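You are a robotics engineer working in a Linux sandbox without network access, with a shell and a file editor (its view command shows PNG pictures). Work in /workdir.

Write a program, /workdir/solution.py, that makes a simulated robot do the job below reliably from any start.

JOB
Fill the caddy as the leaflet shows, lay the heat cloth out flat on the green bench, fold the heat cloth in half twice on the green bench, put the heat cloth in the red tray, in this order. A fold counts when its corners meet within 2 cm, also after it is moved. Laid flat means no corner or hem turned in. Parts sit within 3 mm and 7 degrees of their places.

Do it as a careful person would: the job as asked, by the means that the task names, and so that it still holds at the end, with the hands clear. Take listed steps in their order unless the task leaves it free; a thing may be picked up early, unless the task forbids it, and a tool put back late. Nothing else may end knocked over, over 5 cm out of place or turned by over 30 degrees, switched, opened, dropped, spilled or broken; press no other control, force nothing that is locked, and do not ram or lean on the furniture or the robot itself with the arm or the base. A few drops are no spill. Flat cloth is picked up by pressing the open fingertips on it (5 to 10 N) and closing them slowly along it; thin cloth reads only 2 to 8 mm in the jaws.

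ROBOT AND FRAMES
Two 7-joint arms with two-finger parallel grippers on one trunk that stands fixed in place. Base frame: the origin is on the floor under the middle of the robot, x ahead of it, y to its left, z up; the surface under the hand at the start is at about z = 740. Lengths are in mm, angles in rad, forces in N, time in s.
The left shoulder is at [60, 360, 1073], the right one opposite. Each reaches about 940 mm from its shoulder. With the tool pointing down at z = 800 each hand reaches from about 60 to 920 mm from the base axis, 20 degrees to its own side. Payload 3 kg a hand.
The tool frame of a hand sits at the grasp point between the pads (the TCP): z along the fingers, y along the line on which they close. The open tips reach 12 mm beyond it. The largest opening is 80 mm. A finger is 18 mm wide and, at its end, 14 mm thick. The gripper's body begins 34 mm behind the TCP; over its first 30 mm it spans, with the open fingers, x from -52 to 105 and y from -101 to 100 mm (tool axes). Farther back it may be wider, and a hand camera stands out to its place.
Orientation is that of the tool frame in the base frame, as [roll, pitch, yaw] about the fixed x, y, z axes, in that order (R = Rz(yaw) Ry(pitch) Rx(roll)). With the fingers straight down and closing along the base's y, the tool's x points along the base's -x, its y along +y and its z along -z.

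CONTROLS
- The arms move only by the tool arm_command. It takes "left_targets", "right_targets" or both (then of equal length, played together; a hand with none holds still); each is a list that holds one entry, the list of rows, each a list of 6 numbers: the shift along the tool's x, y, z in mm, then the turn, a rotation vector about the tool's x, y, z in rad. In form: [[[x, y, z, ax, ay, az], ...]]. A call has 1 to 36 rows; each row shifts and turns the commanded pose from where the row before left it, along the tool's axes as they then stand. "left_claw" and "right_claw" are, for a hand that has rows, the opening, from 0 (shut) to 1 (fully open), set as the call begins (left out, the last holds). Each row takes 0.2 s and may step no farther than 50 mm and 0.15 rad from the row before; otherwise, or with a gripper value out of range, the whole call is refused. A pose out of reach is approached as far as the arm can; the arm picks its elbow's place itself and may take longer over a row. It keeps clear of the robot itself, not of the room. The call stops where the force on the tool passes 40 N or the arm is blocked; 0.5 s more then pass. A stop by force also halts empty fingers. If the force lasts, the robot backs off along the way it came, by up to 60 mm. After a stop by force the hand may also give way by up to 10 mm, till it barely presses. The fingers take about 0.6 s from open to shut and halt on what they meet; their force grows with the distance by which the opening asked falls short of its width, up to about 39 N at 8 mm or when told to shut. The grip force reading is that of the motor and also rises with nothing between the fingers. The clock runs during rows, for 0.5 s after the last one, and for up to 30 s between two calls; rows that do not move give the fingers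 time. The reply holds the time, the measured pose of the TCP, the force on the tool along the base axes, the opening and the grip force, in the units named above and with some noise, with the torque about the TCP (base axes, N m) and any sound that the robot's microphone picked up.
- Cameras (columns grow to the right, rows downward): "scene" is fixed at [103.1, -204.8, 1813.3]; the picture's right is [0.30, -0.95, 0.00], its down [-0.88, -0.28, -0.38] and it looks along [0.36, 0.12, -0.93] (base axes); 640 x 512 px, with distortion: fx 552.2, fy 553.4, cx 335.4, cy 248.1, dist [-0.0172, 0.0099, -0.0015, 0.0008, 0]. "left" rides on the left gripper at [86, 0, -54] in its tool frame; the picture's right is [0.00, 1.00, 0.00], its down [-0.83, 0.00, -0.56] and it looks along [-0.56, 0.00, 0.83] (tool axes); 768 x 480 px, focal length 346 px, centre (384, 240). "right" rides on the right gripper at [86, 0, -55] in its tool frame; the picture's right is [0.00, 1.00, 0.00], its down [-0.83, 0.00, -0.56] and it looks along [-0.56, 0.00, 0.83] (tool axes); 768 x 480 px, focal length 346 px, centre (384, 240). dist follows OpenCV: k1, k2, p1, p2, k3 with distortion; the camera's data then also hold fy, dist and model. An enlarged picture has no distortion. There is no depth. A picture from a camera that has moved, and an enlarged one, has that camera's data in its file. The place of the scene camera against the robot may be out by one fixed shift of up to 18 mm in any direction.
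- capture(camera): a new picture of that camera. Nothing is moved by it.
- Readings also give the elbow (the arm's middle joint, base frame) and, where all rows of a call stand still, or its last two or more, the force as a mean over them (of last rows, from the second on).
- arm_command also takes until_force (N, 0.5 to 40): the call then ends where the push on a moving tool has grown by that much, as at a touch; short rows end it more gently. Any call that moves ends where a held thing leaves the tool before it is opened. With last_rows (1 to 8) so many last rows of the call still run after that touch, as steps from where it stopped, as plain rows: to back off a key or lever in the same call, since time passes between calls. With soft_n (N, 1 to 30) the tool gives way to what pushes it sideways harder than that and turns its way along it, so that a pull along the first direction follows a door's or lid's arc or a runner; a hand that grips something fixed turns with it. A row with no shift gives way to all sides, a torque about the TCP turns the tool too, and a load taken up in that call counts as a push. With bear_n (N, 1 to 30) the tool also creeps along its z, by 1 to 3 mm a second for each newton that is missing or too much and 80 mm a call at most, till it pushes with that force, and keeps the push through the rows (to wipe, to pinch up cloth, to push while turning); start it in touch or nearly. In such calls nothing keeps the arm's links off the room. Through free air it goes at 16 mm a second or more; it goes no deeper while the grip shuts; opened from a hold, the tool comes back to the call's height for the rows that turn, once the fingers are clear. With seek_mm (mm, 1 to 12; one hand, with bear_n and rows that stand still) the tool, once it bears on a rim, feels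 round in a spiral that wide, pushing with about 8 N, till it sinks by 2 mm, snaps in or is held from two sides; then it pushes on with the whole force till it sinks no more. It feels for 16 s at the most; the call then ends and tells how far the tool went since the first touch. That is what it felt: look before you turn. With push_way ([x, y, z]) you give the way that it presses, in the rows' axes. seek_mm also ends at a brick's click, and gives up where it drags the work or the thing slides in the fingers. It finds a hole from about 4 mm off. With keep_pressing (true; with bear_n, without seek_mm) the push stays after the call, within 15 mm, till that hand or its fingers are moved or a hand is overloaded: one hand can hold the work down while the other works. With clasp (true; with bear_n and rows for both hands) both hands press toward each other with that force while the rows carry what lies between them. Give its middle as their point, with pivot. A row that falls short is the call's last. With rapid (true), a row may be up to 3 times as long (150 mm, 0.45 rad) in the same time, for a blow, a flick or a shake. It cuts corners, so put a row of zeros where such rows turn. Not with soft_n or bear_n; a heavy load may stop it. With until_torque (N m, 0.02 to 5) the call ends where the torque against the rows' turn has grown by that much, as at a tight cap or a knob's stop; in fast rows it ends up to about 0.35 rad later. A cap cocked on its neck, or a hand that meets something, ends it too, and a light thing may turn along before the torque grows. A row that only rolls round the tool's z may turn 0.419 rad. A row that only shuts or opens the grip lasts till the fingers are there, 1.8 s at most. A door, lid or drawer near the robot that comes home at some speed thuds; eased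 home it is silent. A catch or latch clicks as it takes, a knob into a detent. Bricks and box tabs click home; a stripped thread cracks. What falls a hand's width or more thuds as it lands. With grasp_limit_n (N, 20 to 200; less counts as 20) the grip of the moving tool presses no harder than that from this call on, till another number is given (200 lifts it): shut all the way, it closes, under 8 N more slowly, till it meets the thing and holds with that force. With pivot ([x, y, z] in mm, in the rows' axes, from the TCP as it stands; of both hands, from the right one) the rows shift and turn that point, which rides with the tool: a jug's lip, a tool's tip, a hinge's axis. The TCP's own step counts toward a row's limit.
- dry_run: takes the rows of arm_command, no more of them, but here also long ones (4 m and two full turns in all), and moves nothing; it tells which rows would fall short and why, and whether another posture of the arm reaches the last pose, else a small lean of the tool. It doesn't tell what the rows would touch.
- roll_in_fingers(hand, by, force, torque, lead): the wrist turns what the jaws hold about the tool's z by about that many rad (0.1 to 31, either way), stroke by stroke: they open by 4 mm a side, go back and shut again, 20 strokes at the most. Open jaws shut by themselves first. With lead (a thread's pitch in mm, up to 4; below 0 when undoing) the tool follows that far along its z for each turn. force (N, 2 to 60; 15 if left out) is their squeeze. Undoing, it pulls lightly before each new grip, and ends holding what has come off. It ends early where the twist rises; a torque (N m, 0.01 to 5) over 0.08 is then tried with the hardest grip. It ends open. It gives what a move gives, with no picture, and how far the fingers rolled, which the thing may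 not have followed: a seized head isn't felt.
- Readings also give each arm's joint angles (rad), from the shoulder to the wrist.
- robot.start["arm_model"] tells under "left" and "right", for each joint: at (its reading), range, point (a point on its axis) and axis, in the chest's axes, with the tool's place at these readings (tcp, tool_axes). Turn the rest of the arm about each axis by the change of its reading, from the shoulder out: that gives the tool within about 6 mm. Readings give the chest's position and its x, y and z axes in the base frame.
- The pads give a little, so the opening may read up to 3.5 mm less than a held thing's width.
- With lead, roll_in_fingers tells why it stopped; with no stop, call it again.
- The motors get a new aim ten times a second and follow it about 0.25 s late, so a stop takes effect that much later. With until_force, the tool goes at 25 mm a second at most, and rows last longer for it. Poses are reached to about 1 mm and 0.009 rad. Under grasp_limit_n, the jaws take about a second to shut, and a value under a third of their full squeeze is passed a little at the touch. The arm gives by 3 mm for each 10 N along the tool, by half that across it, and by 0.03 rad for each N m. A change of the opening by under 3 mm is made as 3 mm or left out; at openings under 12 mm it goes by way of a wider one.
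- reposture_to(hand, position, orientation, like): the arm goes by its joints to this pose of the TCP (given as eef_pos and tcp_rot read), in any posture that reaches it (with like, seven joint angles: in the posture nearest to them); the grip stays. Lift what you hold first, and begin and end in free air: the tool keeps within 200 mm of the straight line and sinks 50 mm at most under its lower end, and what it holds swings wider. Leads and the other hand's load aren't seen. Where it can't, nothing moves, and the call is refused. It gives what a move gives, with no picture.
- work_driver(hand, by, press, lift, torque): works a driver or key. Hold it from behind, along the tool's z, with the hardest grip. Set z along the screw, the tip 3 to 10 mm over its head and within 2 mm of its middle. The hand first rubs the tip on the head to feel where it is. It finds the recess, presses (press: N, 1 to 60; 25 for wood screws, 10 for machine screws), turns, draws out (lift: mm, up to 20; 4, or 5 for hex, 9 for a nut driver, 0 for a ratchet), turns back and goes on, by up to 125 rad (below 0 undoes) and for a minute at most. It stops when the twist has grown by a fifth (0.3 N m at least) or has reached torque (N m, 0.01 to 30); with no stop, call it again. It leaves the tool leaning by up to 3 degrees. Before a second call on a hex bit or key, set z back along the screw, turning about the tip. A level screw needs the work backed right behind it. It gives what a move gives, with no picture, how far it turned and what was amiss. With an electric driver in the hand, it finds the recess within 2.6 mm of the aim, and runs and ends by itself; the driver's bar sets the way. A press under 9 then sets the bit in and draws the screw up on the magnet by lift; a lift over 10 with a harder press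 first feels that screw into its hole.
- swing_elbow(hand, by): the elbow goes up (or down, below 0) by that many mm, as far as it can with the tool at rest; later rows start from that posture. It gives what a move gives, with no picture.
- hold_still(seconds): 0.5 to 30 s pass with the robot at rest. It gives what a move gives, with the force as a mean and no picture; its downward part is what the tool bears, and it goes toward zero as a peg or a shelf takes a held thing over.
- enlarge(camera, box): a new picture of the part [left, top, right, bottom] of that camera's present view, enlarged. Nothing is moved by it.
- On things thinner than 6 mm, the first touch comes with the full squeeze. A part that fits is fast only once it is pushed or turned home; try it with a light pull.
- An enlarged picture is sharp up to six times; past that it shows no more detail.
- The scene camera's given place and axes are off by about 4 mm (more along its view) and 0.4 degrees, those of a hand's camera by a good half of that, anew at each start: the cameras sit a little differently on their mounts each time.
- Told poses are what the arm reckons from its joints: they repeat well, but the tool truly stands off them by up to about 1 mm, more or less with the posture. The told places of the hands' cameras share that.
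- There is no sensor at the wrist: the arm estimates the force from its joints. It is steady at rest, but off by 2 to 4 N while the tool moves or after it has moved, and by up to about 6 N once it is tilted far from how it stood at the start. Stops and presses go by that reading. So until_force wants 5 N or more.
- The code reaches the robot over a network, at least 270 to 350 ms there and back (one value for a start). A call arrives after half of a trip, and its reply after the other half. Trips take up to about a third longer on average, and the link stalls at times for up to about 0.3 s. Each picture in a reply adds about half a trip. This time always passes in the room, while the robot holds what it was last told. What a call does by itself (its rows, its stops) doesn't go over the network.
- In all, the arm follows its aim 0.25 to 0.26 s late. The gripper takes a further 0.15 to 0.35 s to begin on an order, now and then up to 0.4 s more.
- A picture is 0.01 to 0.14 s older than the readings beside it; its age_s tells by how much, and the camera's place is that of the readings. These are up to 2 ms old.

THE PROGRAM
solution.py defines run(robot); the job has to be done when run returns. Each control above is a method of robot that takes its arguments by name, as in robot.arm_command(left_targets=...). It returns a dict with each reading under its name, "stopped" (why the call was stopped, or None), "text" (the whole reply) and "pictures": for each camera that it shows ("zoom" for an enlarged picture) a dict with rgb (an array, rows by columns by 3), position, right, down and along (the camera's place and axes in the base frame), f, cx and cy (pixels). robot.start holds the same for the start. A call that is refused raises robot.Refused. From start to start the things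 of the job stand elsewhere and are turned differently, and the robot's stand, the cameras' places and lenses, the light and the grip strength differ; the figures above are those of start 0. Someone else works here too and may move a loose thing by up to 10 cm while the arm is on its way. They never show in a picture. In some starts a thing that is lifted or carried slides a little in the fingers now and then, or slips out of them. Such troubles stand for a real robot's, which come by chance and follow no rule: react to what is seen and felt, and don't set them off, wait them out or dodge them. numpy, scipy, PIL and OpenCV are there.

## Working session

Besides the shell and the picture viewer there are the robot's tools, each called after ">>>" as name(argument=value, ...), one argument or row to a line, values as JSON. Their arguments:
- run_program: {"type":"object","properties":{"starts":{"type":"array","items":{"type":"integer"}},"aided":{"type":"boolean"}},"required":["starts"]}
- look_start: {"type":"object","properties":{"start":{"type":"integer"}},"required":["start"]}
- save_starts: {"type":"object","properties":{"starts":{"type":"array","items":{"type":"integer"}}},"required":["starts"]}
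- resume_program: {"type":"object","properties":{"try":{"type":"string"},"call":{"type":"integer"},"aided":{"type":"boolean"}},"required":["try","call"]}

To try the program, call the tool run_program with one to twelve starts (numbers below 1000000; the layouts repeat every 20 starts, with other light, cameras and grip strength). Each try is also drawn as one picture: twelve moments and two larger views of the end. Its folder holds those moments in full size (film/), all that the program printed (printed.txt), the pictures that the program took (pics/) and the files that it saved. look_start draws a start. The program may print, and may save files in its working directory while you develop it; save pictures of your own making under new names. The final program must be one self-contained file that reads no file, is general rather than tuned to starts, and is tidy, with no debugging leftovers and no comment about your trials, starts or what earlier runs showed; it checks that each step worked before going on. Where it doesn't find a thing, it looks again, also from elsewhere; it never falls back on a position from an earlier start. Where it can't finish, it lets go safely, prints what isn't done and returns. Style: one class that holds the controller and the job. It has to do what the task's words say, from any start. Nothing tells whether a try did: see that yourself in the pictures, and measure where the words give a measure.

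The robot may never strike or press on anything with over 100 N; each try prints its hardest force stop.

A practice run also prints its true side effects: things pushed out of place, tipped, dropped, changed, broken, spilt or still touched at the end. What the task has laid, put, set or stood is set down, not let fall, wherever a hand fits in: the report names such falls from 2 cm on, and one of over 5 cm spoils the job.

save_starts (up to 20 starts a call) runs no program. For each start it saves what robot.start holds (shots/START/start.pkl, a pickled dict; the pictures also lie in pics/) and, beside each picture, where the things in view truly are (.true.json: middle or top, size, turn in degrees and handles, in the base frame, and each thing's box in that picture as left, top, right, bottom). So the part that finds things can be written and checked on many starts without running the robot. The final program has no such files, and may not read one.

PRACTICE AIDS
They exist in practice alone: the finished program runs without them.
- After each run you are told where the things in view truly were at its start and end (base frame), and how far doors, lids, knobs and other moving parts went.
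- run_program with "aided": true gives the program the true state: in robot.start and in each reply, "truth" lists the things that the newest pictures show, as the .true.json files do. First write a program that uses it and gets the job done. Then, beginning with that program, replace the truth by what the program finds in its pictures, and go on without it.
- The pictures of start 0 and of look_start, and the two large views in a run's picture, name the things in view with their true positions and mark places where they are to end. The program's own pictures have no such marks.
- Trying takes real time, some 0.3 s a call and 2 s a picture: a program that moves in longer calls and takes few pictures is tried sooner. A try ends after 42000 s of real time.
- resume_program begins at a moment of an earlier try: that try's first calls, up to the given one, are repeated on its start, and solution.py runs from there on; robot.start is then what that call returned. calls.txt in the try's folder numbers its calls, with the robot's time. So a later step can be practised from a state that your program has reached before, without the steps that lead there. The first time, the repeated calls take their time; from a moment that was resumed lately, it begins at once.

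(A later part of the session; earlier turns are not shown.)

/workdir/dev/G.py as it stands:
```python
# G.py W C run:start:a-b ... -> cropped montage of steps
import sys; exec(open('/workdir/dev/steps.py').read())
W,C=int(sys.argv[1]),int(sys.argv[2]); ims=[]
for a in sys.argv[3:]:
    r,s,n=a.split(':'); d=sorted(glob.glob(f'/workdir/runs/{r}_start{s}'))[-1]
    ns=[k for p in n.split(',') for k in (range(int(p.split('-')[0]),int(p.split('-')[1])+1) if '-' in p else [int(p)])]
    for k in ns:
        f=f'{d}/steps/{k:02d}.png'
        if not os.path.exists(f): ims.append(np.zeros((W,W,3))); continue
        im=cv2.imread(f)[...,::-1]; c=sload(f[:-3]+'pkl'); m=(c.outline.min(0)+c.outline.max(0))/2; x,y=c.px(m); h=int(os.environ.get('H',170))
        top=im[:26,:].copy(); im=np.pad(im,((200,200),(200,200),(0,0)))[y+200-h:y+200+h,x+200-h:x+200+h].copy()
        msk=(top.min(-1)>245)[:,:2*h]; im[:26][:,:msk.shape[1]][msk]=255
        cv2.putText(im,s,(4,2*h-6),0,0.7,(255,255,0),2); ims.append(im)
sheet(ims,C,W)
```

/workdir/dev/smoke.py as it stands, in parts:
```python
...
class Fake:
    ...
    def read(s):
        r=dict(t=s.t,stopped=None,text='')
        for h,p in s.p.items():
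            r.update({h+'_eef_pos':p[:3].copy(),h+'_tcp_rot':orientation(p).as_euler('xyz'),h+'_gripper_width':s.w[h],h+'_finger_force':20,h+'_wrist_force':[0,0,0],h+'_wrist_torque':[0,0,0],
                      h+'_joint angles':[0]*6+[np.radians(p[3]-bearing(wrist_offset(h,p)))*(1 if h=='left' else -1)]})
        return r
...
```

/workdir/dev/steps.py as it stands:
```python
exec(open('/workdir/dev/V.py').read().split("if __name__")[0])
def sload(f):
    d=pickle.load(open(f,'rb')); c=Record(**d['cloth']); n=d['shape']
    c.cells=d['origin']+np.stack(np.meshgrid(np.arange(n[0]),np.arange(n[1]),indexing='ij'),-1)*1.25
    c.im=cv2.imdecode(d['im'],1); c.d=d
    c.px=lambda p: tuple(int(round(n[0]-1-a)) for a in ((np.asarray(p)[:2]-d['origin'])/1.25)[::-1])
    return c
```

View /workdir/v/m.png

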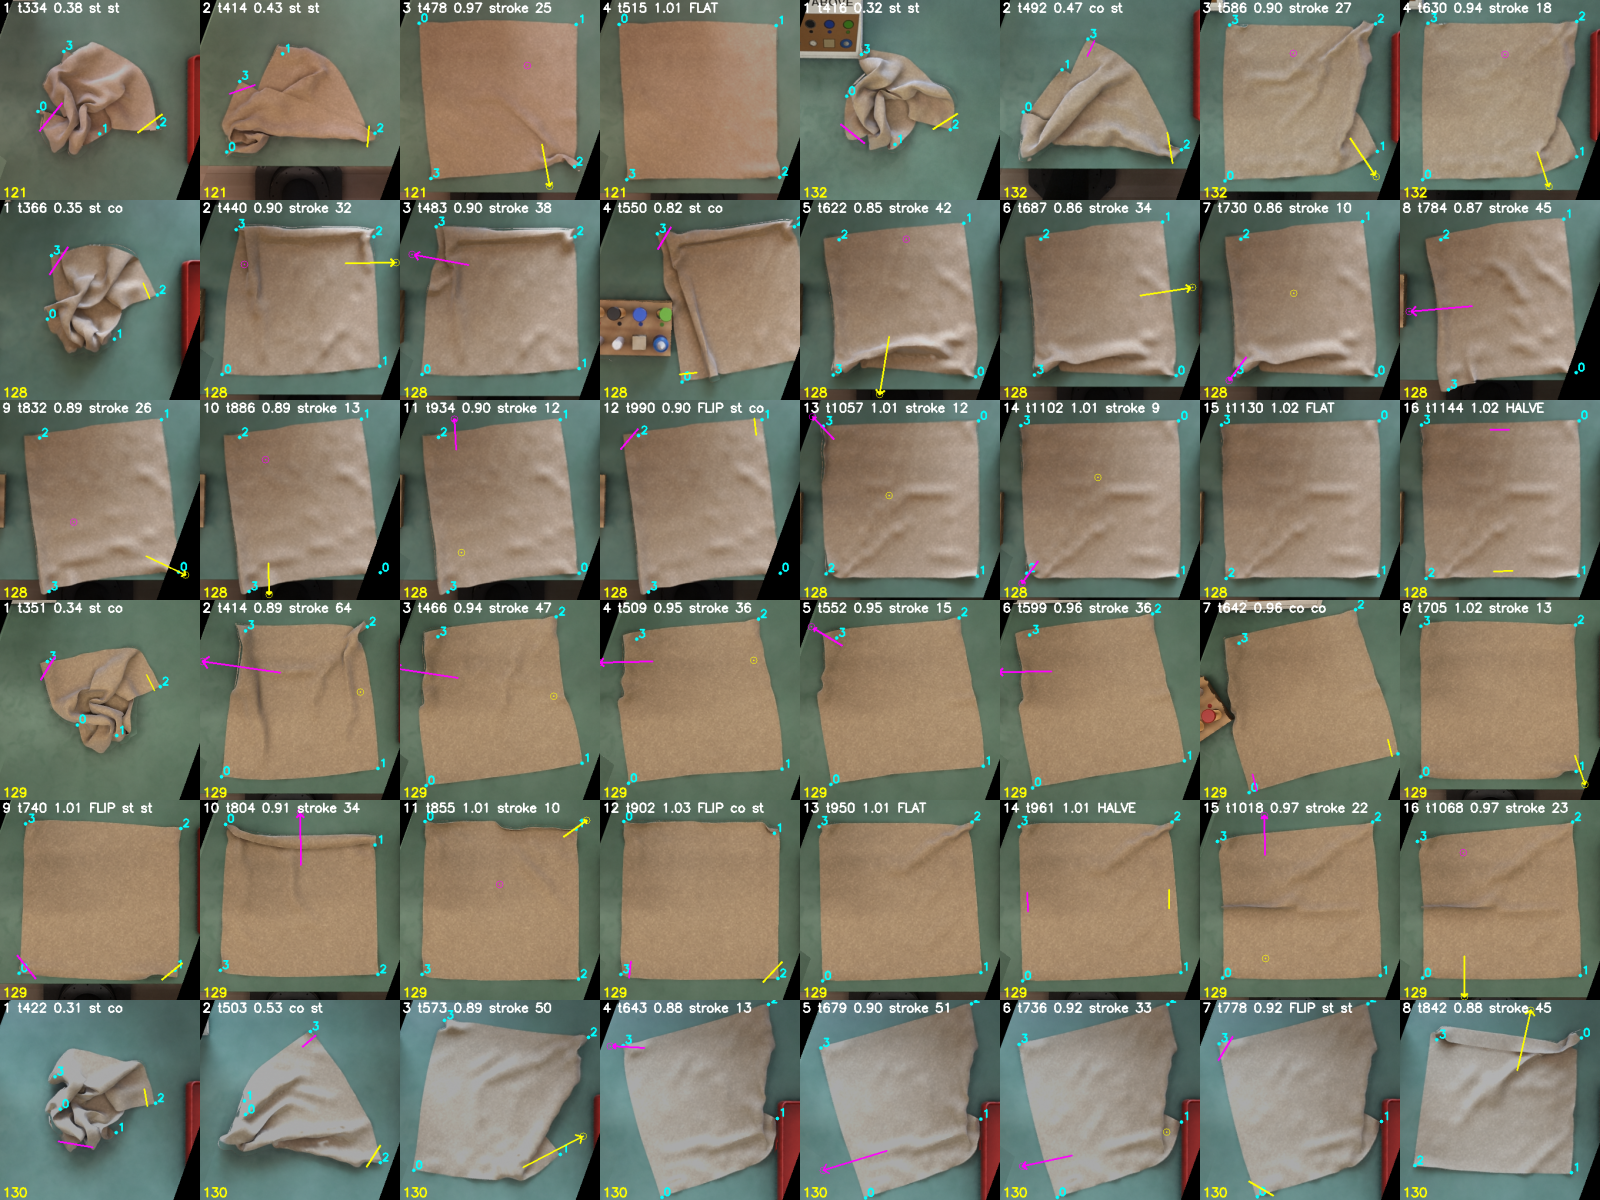

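```bash
cd /workdir
python - <<'E' > /tmp/sel.txt
import glob,re
out=[]
for d in sorted(glob.glob('/workdir/runs/088*')):
    L=open(d+'/log.txt').read().split('\n'); step=0; s=d[-3:]
    for i,l in enumerate(L):
        m=re.search(r'STEP (\d+)',l)
        if m: step=int(m.group(1))
        if 'halve to' in l: out.append((s,step))
print(' '.join(f'088:{s}:{k},{k+1},{k+3}' for s,k in out))
E
cat /tmp/sel.txt; H=160 python dev/G.py 176 9 $(cat /tmp/sel.txt)
```

```text
088:118:11,12,14 088:119:5,6,8 088:119:13,14,16 088:119:30,31,33 088:120:10,11,13 088:121:5,6,8 088:124:6,7,9 088:124:14,15,17 088:124:24,25,27 088:126:7,8,10 088:128:18,19,21 088:129:14,15,17 088:129:22,23,25 088:130:17,18,20 088:130:29,30,32 088:130:45,46,48 088:132:8,9,11
```

View /workdir/v/m.png

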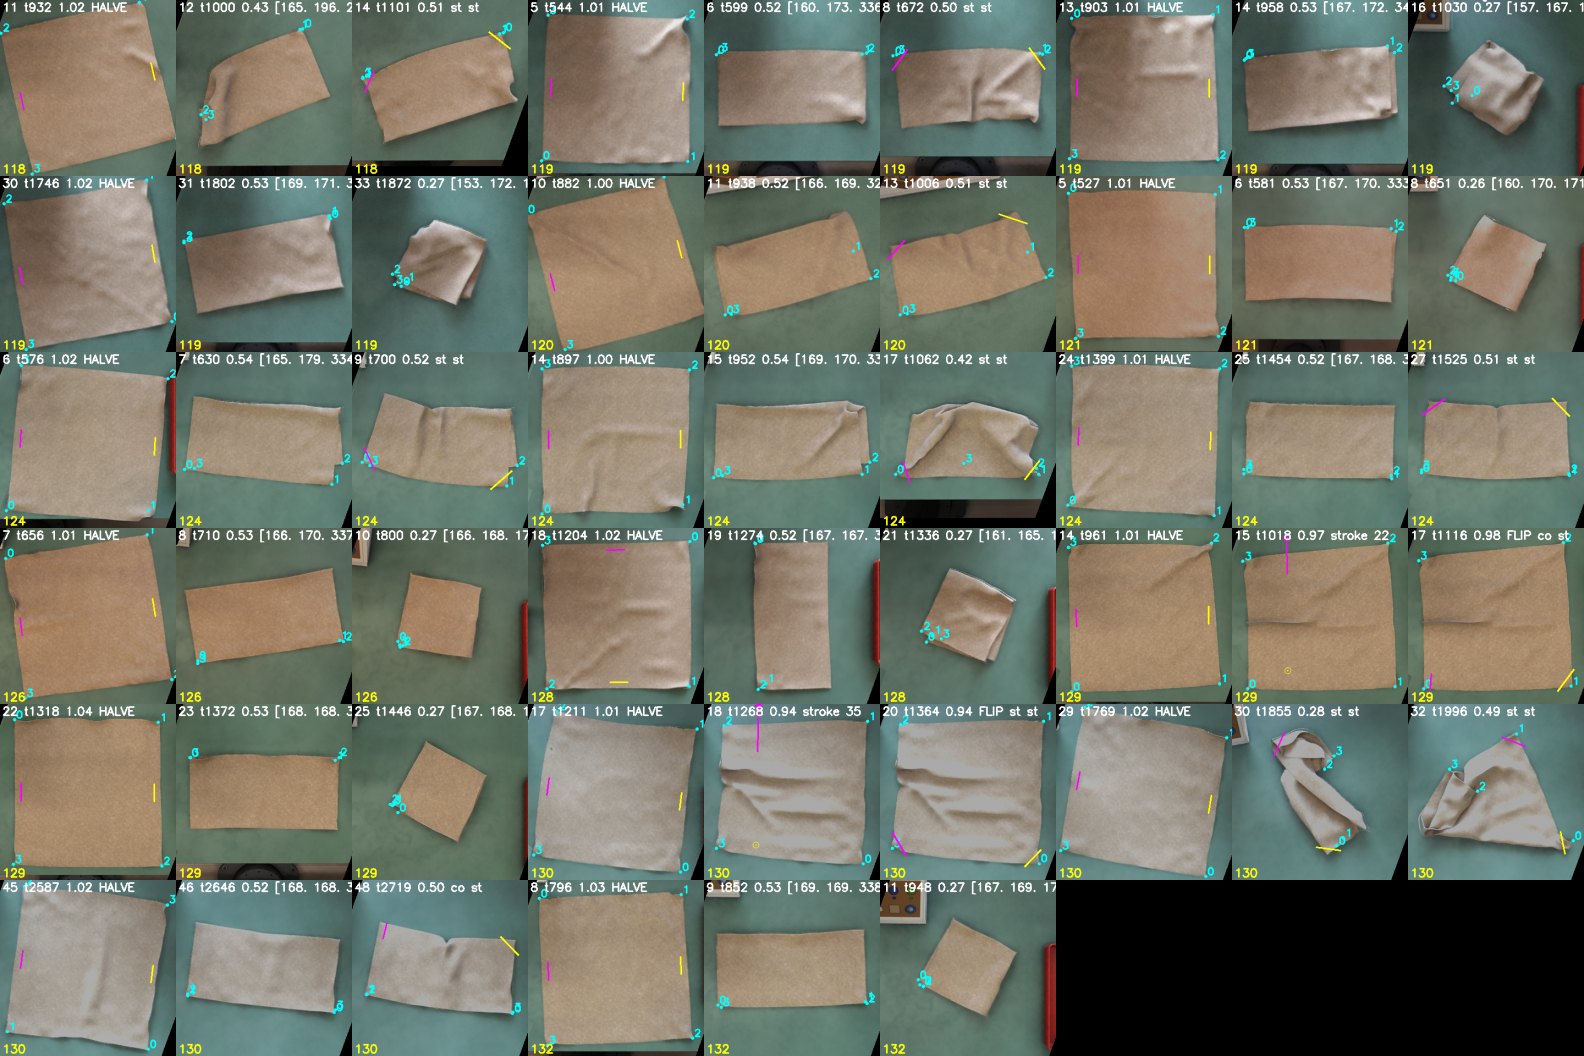

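```bash
cd /workdir && for d in runs/088*; do awk -v s=${d: -3} '/halve to|quarter to/{on=1; printf "\n%s %s:", s, $2} /STEP/{on=0} on&&/pinch |folding|move \(|grip \(/{ $1=""; printf "%s", substr($0,1,100)}' $d/log.txt; done | tr -d "'" | sed 's/(\[\[[^(]*\]\], \[/[/g; s/folding/f/g; s/(7[0-9.]*), //g; s/  */ /g; s/(, //g' | cut -c1-260
```

```text
118 halve: pinch [(right, 2.4, 29.9), (left, 2.4, 29.8)] f [2.4, 2.4] [7, 8]) f [2.4, 2.4] [8, 8]) f [2.4, 2.4] [9, 12]) f [2.4, 2.6] [7, 11])
119 halve: pinch [(right, 1.9, 28.1), (left, 2.4, 28.0)] f [1.9, 2.4] [11, 18]) f [1.9, 2.4] [11, 18]) f [1.9, 2.4] [11, 14]) f [1.9, 2.4] [10, 16])
119 quarter: pinch [(right, 2.2, 20.8)]
119 halve: pinch [(right, 1.9, 19.0), (left, 2.4, 25.5)] f [1.9, 2.4] [18, 20]) f [1.9, 2.4] [19, 19]) f [1.9, 2.4] [12, 25]) f [1.9, 2.4] [12, 21])
119 quarter: pinch [(right, 3.6, 27.7)] f [3.6] [76]) f [2.2] [54]) f [2.2] [73]) f [2.2] [65])
119 halve: pinch [(right, 2.6, 22.9), (left, 2.4, 27.8)] f [2.6, 2.4] [15, 17]) f [2.6, 2.4] [15, 16]) f [2.6, 2.4] [6, 12]) f [2.6, 2.4] [6, 8])
119 quarter: pinch [(right, 5.3, 5.9)] f [5.3] [55]) f [5.3] [59]) f [5.3] [40]) f [5.3] [34])
120 halve: pinch [(right, 1.6, 36.2), (left, 2.2, 32.9)] f [1.6, 2.2] [51, 73, f [1.6, 2.2] [58, 73, f [1.6, 2.2] [21, 84, f [1.6, 2.2] [20, 77, 
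120 quarter: pinch [(right, 2.0, 26.4)]
121 halve: pinch [(right, 2.4, 41.4), (left, 2.2, 40.7)] f [2.4, 2.2] [14, 38]) f [2.4, 2.2] [14, 36]) f [2.4, 2.2] [8, 13]) f [2.4, 2.2] [8, 14])
121 quarter: pinch [(right, 3.6, 40.9)] f [3.6] [25]) f [3.4] [33]) f [3.4] [28]) f [3.4] [22])
124 halve: pinch [(right, 2.4, 15.3), (left, 2.5, 25.2)] f [2.4, 2.5] [23, 27]) f [2.4, 2.5] [22, 27]) f [2.4, 2.5] [22, 44]) f [2.4, 2.5] [22, 54])
124 quarter: pinch [(right, 2.1, 25.3)]
124 halve: pinch [(right, 2.2, 25.1), (left, 2.5, 23.4)] f [2.2, 2.5] [19, 28]) f [2.2, 2.5] [19, 26]) f [2.2, 2.5] [22, 44]) f [2.2, 2.5] [22, 47])
124 halve: pinch [(right, 2.5, 24.7), (left, 2.2, 24.3)] f [2.5, 2.2] [5, 15]) f [2.5, 2.2] [5, 14]) f [2.5, 2.2] [13, 15]) f [2.5, 2.4] [11, 11])
124 quarter: pinch [(right, 4.8, 2.5)]
126 halve: pinch [(right, 2.5, 26.9), (left, 2.5, 27.3)] f [2.5, 2.5] [11, 48]) f [2.5, 2.5] [12, 54]) f [2.5, 2.5] [12, 12]) f [2.5, 2.5] [9, 11])
126 quarter: pinch [(right, 3.9, 26.9)] f [3.9] [42]) f [3.9] [43]) f [3.9] [19]) f [3.9] [15])
128 halve: pinch [(right, 2.2, 38.6), (left, 2.2, 37.3)] f [2.2, 2.2] [31, 38]) f [2.2, 2.2] [33, 35]) f [2.2, 2.2] [15, 22]) f [2.2, 2.2] [15, 23])
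128 quarter: pinch [(left, 3.3, 37.7)] f [3.3] [47]) f [3.3] [53]) f [3.3] [55]) f [3.3] [48])
129 halve: pinch [(right, 0.0, 27.8), (left, 2.3, 36.0)]
129 halve: pinch [(right, 2.3, 33.7), (left, 2.3, 35.9)] f [2.3, 2.3] [15, 28]) f [2.3, 2.3] [15, 27]) f [2.3, 2.3] [7, 23]) f [2.3, 2.3] [7, 23])
129 quarter: pinch [(right, 3.5, 35.9)] f [3.5] [46]) f [3.5] [50]) f [3.5] [37]) f [3.5] [33])
130 halve: pinch [(right, 0.0, 20.8), (left, 2.1, 26.4)]
130 halve: pinch [(right, 3.1, 2.7), (left, 2.4, 26.2)] f [3.1, 2.4] [7, 14]) f [3.1, 2.4] [6, 14]) f [3.1, 2.4] [7, 38])
130 halve: pinch [(right, 2.8, 10.3), (left, 2.4, 17.6)] f [2.8, 2.4] [18, 46]) f [2.8, 2.4] [16, 46]) f [2.8, 2.4] [9, 11]) f [2.8, 2.4] [7, 10])
130 quarter: pinch [(right, 2.4, 23.5)]
132 halve: pinch [(right, 2.3, 40.2), (left, 2.3, 39.4)] f [2.3, 2.3] [18, 36]) f [2.3, 2.3] [15, 37]) f [2.3, 2.3] [10, 16]) f [2.3, 2.6] [9, 14])
132 quarter: pinch [(right, 5.0, 7.1)] f [5.0] [34]) f [5.0] [34]) f [5.0] [25]) f [5.0] [18])
```

```bash
cd /workdir && wc -l src/*.py dev/*.py && cat src/60_cloth.py
```

```text
   501 src/10_vision.py
   164 src/20_hand.py
   148 src/30_cloth_vision.py
   251 src/35_cloth_plans.py
   168 src/40_control.py
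   307 src/50_caddy.py
   272 src/60_cloth.py
   168 src/70_fold.py
    14 dev/G.py
    13 dev/S.py
    23 dev/V.py
     7 dev/Z.py
    19 dev/data.py
     8 dev/ed.py
    87 dev/hooks.py
    53 dev/lab_base.py
    23 dev/lay.py
   109 dev/lib.py
    18 dev/mont.py
     8 dev/plotlay.py
    14 dev/pstat.py
     4 dev/run_all.py
    12 dev/run_caddy.py
    20 dev/run_drop.py
     6 dev/run_fold.py
    17 dev/run_hang.py
    46 dev/run_lab.py
    37 dev/run_lab0.py
    85 dev/run_lab2.py
     4 dev/run_look.py
    66 dev/run_mid.py
     1 dev/run_resume.py
    71 dev/run_rev.py
    17 dev/run_rub.py
     8 dev/run_spread.py
    16 dev/run_sweep.py
    41 dev/run_sym.py
    90 dev/run_tent.py
    76 dev/run_wide.py
    44 dev/smoke.py
     7 dev/steps.py
     9 dev/tflaw.py
    19 dev/tlay.py
    18 dev/tlying.py
    20 dev/tparts.py
    25 dev/tplan.py
     8 dev/truth.py
    31 dev/tslip.py
    33 dev/tsurvey.py
    17 dev/tv.py
     2 dev/two.py
  3225 total

    # ------------------------------------------------------------ handling the cloth

    def free_room(self, cells):
        """How far places are from the things on the bench and from its edge."""
        return np.minimum(self.room_at(cells), -gap(self.bench, cells))

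    def spot_cloth(self):
        """The rough place of the cloth, from wide views."""
        cells = grid((150, -700), (1000, 700), 5)
        views = [self.look_from(place, 1230) for place in ((520, 150), (520, -80))]
        for view, thing in product(views, self.things()):
            hide(view, thing)
        mask = largest(heap(views, cells) & (gap(self.bench, cells) < -10))
        return cells[mask].mean(0) if mask.any() else self.tray[:2]

    def see_tray(self):
        """Measure the tray's place again, with the right camera."""
        views = [self.look_from(self.tray[:2] + shift, 1230, hand='right') for shift in ((30, 250), (30, 0))]
        self.cameras['right'].cast = views[0].cast = views[1].cast = colour_cast(views)
        self.tray = find_tray(views, find_bench(views))

    def align_camera(self, hand):
        """Correct the place of a hand's camera, by looking down at the bench both ways round."""
        place = (SHOULDERS[hand][:2] + (420, 0)) * (1, 0.45)
        yaw = bearing(place - SHOULDERS[hand][:2])
        views = [self.look_from(place, 1230, 34, yaw + turn, hand=hand) for turn in (90, -90)]
        shift = mounting_shift(views, grid(place - 300, place + 300, 1.5))
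        self.note('aligned', hand, shift)
        self.cameras[hand].error[:2] += shift

    def see_cloth(self, place):
        """The cloth from three places above it. Follows it if it is not where it was expected."""
        for _ in range(4):
            hand, yaw = ('left', 70) if norm(place - self.tray[:2]) > 170 else ('right', -70)
            views = [self.look_from(place + turned(offset, yaw), 1230, 34, yaw, at(place, BENCH), 235, hand)
                     for offset in ((105, -60), (105, 60), (30, 0))]
            for view, thing in product(views, self.things()):
                hide(view, thing)
            cells = grid(place - 260, place + 260, 1.25)
            cloth = find_cloth(views, cells, gap(self.bench, cells) < -3)
            self.note('cloth', cloth and (cloth.centre, cloth.share))
            if cloth is None:
                place = self.spot_cloth()
                continue
            cloth.views = views
            middle = (cloth.outline.min(0) + cloth.outline.max(0)) / 2
            if norm(middle - place) < 20 or norm(cloth.outline - place).max() < 250:
                break
            place = middle
        if cloth is None:
            raise Unfinished('the cloth was not found')
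        return cloth

    def has_cloth(self, hand):
        return 0.9 < self.width(hand) < 25 and self.readings[hand + '_finger_force'] > 2.5

    def approach(self, plans):
        """Bring the open hands over the pinches of the first plan that the arms can follow, and give it."""
        for hand in SHOULDERS:
            self.park(hand)
        for plan in plans:
            paths = {hand: self.way(hand, self.pose(hand), raised(pose, 880), 960) for hand, pose in plan.poses.items()}
            onward = getattr(plan, 'path', ())
            if self.can_follow({hand: np.vstack([paths[hand], pose, *onward]) for hand, pose in plan.poses.items()}):
                if self.move(paths, opening={hand: pinch.opening for hand, pinch in plan.pinches.items()}, rest=1):
                    return plan
                for hand in SHOULDERS:
                    self.park(hand)
        return None

    def touch(self, poses, heights):
        """Lower hands over the cloth's heights to their poses on the bench, the last bit slowly."""
        def above(rises):
            return {hand: [pose + (0, 0, rise, 0, 0, 0) for rise in rises(hand)] for hand, pose in poses.items()}

        if not self.move(above(lambda hand: [8 + heights[hand]]), step=15):
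            return False
        self.move(above(lambda hand: [4, 2.8, 1.8, 0.8, 0, -0.6, -1.2]), step=4, until_force=25)
        return True

    def pinch(self, poses, heights):
        """Raise a ridge of cloth between the pressed fingertips, ease off and shut them on it.

        Gives the hands that then hold it.
        """
        if not self.touch(poses, heights):
            return []
        self.grip(poses, None, rows=3, bear_n=7)
        pressed = {hand: self.pose(hand) for hand in poses}
        self.note('pressed', [(h, self.pose(h)[2].round(1), self.force(h)) for h in poses])
        self.grip(poses, np.clip(0.42 * min(map(self.width, poses)), 14, 17), rows=2, bear_n=7)
        self.shut_on_ridge(pressed)
        return [hand for hand in poses if self.has_cloth(hand)]

    def shut_on_ridge(self, pressed):
        """Rise a little from the poses at which the hands bore down, and shut them."""
        rise = 2.0 if self.readings['stopped'] else 4.1  # a stop has already taken the give out of the arms
        self.move({hand: pose + (0, 0, rise, 0, 0, 0) for hand, pose in pressed.items()}, step=4, rest=2)
        self.grip(pressed, 0, rows=2)
        self.note('pinch', [(h, self.pose(h)[2].round(1), self.width(h), self.readings[h + '_finger_force']) for h in pressed])

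    def take_cloth(self, cloth, plan):
        """Make the pinches of a plan; where one misses, try a wider one further in. Gives the hands that hold."""
        poses = plan.poses
        heights = {hand: 0.6 * height_near(cloth, pose[:2], 25) for hand, pose in poses.items()}
        self.note('kinds', {hand: pinch.kind for hand, pinch in plan.pinches.items()})
        hands = self.pinch(poses, heights)
        missed = {hand: pose for hand, pose in poses.items() if hand not in hands}
        if missed:
            self.move({hand: raised(self.pose(hand), pose[2] + 15 + heights[hand]) for hand, pose in missed.items()}, step=8)
            self.grip(missed, 50, rows=3)
            self.note('kinds', {hand: 'retry' for hand in missed})
            again = {hand: bench_pose(hand, pose[:2] + unit(cloth.centre - pose[:2]) * 22, pose[3], 0, 50, self.obstacles())[0] for hand, pose in missed.items()}
            if all(pose is not None for pose in again.values()):
                hands += self.pinch(again, heights)
        return hands

    def release(self, hands, opening=36):
        """Let go of the cloth and rise from it slowly."""
        self.grip(hands, opening, rows=2)
        self.rise(hands)

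    def rise(self, hands):
        self.move({hand: [self.pose(hand) + (0, 0, 15, 0, 0, 0)] for hand in hands}, step=5)
        self.move({hand: [raised(self.pose(hand), 900)] for hand in hands}, step=22)

    def line(self):
        """The middle between the hands, the direction square to the line that joins them, and their distance."""
        left, right = self.pose('left'), self.pose('right')
        return (left + right)[:2] / 2, bearing(left - right) - 90, norm((left - right)[:2])

    def swing(self, stations, **options):
        """Lead both hands, facing each other, through stations (x, y, height, direction, distance)."""
        middle, angle, span = self.line()
        stations = np.vstack([np.r_[middle, self.pose('left')[2], angle, span], stations])
        paths = {hand: [] for hand in SHOULDERS}
        for index, (start, end) in enumerate(zip(stations, stations[1:])):
            count = int(max(norm(end[:3] - start[:3]) / 90, abs(end[3] - start[3]) / 15)) + 1
            for share in np.arange(1, count + 1) / count:
                for hand, pose in facing(start + (end - start) * share).items():
                    if index == 0:
                        pose[3:] += (1 - share) * (self.pose(hand) - facing(start)[hand])[3:]
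                    paths[hand].append(pose)
        return self.move(paths, **options)

    def lay_with_both(self, way, flip):
        """Lift the cloth by two points, stretch it, and lay it on the work square along a way (1 or -1)."""
        middle, angle, span = self.line()
        span = min(span, max(span - 20, 150))
        if not self.move({hand: raised(self.pose(hand), max(860, self.pose(hand)[2])) for hand in SHOULDERS}, step=22):
            return
        x, y, turn = self.square
        self.swing([(*(middle + (x, y)) / 2, 1050, angle, span), (x, y, HANG, turn, span)], rest=1)
        self.note('hanging', self.line(), [(self.width(h), self.force(h)) for h in SHOULDERS])
        if not all(map(self.has_cloth, SHOULDERS)):
            return
        loose = self.swing([(x, y, HANG, turn, CLOTH - 2 * INSET + 8)], step=2.5, until_force=6)
        span = self.line()[2] - (0 if loose else 12)
        self.note('taut', span, [(self.width(h), self.force(h)) for h in SHOULDERS])
        if not all(map(self.has_cloth, SHOULDERS)):
            return
        ahead = heading(turn) * way
        for reach in range(125 if flip else 147, 0, -12):
            end = facing((*(self.square[:2] + ahead * reach), 0, turn, span))
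            ends = {hand: bench_pose(hand, pose[:2], pose[3], 0, 40, self.obstacles())[0] for hand, pose in end.items()}
            if all(pose is not None for pose in ends.values()):
                break
        else:
            raise Unfinished('there is no room to lay the cloth out')
        end = self.square[:2] + ahead * reach
        for run in range(380, 320, -10):
            hem = np.array([end - ahead * run + across(ahead) * side for side in range(-165, 166, 33)])
            if self.room_at(hem).min() > 5:
                break
        start = (*(end - ahead * run), 1075, turn, span)
        self.note('lay', way, reach, run)
        self.swing([(*start[:2], HANG - 15, turn, span), start], step=30, rest=3)
        paths = {hand: [] for hand in SHOULDERS}
        for share in (0.25, 0.5, 0.75):
            for hand, pose in facing((*(end - ahead * (run - (run - 10) * share)), 1075 - 310 * share, turn, span)).items():
                paths[hand].append(pose)
        for hand, pose in ends.items():
            paths[hand].append(pose + np.r_[-10 * ahead, 13, 0, 0, 0])
        if self.move(paths):
            self.move({hand: pose + (0, 0, 5, 0, 0, 0) for hand, pose in ends.items()}, step=10)
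            self.note('laid', [self.width(h) for h in SHOULDERS])
            self.release(list(SHOULDERS))

    def lay_with_one(self, hand):
        """Lift the cloth by one point and lay it along a diagonal of the work square."""
        self.park(OTHER[hand])
        side = 1 if hand == 'left' else -1
        ahead = heading(self.square[2] + 45 * side)
        for reach in range(190, 0, -15):
            end = self.square[:2] + ahead * reach
            pose = bench_pose(hand, end, bearing(ahead), 0, 40, self.obstacles())[0]
            if pose is not None:
                break
        else:
            raise Unfinished('there is no room to lay the cloth out')
        now = self.pose(hand)
        self.move({hand: raised(now, max(860, now[2]))}, step=22)
        self.move({hand: [air_pose(hand, (now[:2] + self.square[:2]) / 2, 1100, now[3]), air_pose(hand, self.square[:2], 1200, pose[3])]
                   + [air_pose(hand, end - ahead * 400, 1200, pose[3])]}, rest=3)
        self.move({hand: [air_pose(hand, end - ahead * 400 * share, 765 + 435 * share, pose[3]) for share in (0.75, 0.5, 0.25)]
                   + [pose + (0, 0, 13, 0, 0, 0)]})
        self.move({hand: pose + (0, 0, 5, 0, 0, 0)}, step=10)
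        self.note('laid one', hand, self.width(hand))
        self.release([hand])

    def put_cloth_down(self):
        """If the cloth is still held, lay it out with one hand."""
        holding = list(filter(self.has_cloth, SHOULDERS))
        if holding:
            self.grip(holding[1:] or [OTHER[holding[0]]], 50, rows=2)
            self.lay_with_one(holding[0])

    def stroke(self, cloth, flaw):
        """Stroke outward over a flaw with shut fingers. That opens what is turned in on top."""
        plan = self.approach(stroke_plans(cloth, flaw, self.obstacles()))
        if plan is None:
            return
        self.show(cloth, plan, f'stroke {flaw.depth:.0f}')
        if self.touch(plan.poses, dict.fromkeys(plan.poses, 4)):
            self.note('pinned', [(h, self.pose(h)[2].round(1), self.force(h)) for h in plan.poses])
            self.move({plan.hand: self.pose(plan.hand) + plan.stroke}, step=6)
            self.note('stroked', [(h, self.pose(h)[2].round(1), self.force(h)) for h in plan.poses])
        self.rise(plan.poses)

    def relay(self, cloth, flip, missed):
        """Take the cloth by its tips and lay it out, turned over if asked. False if a pinch missed."""
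        tips = find_tips(cloth)
        for tip in tips:
            tip.likeness *= 0.5 ** sum(norm(tip.place - spot) < 45 for spot in missed)
        plan = self.approach(spreading_plans(cloth, tips, self.obstacles()))
        if plan is None:
            raise Unfinished('the cloth is out of reach')
        self.show(cloth, plan, ('FLIP ' if flip else '') + ' '.join(p.kind[:2] for h, p in sorted(plan.pinches.items())))
        hands = self.take_cloth(cloth, plan)
        if len(hands) < len(plan.poses) and len(missed) < 4:
            missed += [pinch.place for hand, pinch in plan.pinches.items() if hand not in hands]
            self.release(list(plan.poses))
            return False
        if len(hands) == 2:
            middle, angle, _ = self.line()
            self.lay_with_both(1 if ((middle - cloth.centre) @ heading(angle) > 0) != flip else -1, flip)
        self.put_cloth_down()
        return True

    def spread_cloth(self, rounds=30):
        """Lay the cloth out and stroke it smooth till it lies flat.

        What stroking does not open is turned in underneath; then the cloth is laid the other side up.
        """
        place, missed, stroked = self.spot_cloth(), [], []
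        for _ in range(rounds):
            cloth = self.see_cloth(place)
            place, flaws = cloth.centre, find_flaws(cloth)
            self.note('flaws', [(f.place.round(), round(f.depth), round(f.height, 1)) for f in flaws])
            if not flaws:
                self.show(cloth, None, 'FLAT')
                return cloth
            nearly = cloth.share > 0.8 and max(flaw.depth for flaw in flaws) < 75
            fresh = [flaw for flaw in flaws if not any(
                norm(flaw.place - old.place) < 30 and flaw.depth > 0.7 * old.depth for old in stroked)]
            if nearly and fresh and len(stroked) < 8:
                stroked.append(fresh[0])
                self.stroke(cloth, fresh[0])
            elif self.relay(cloth, nearly, missed):
                place, missed, stroked = self.square[:2], [], []
        raise Unfinished('the cloth could not be laid flat')
```

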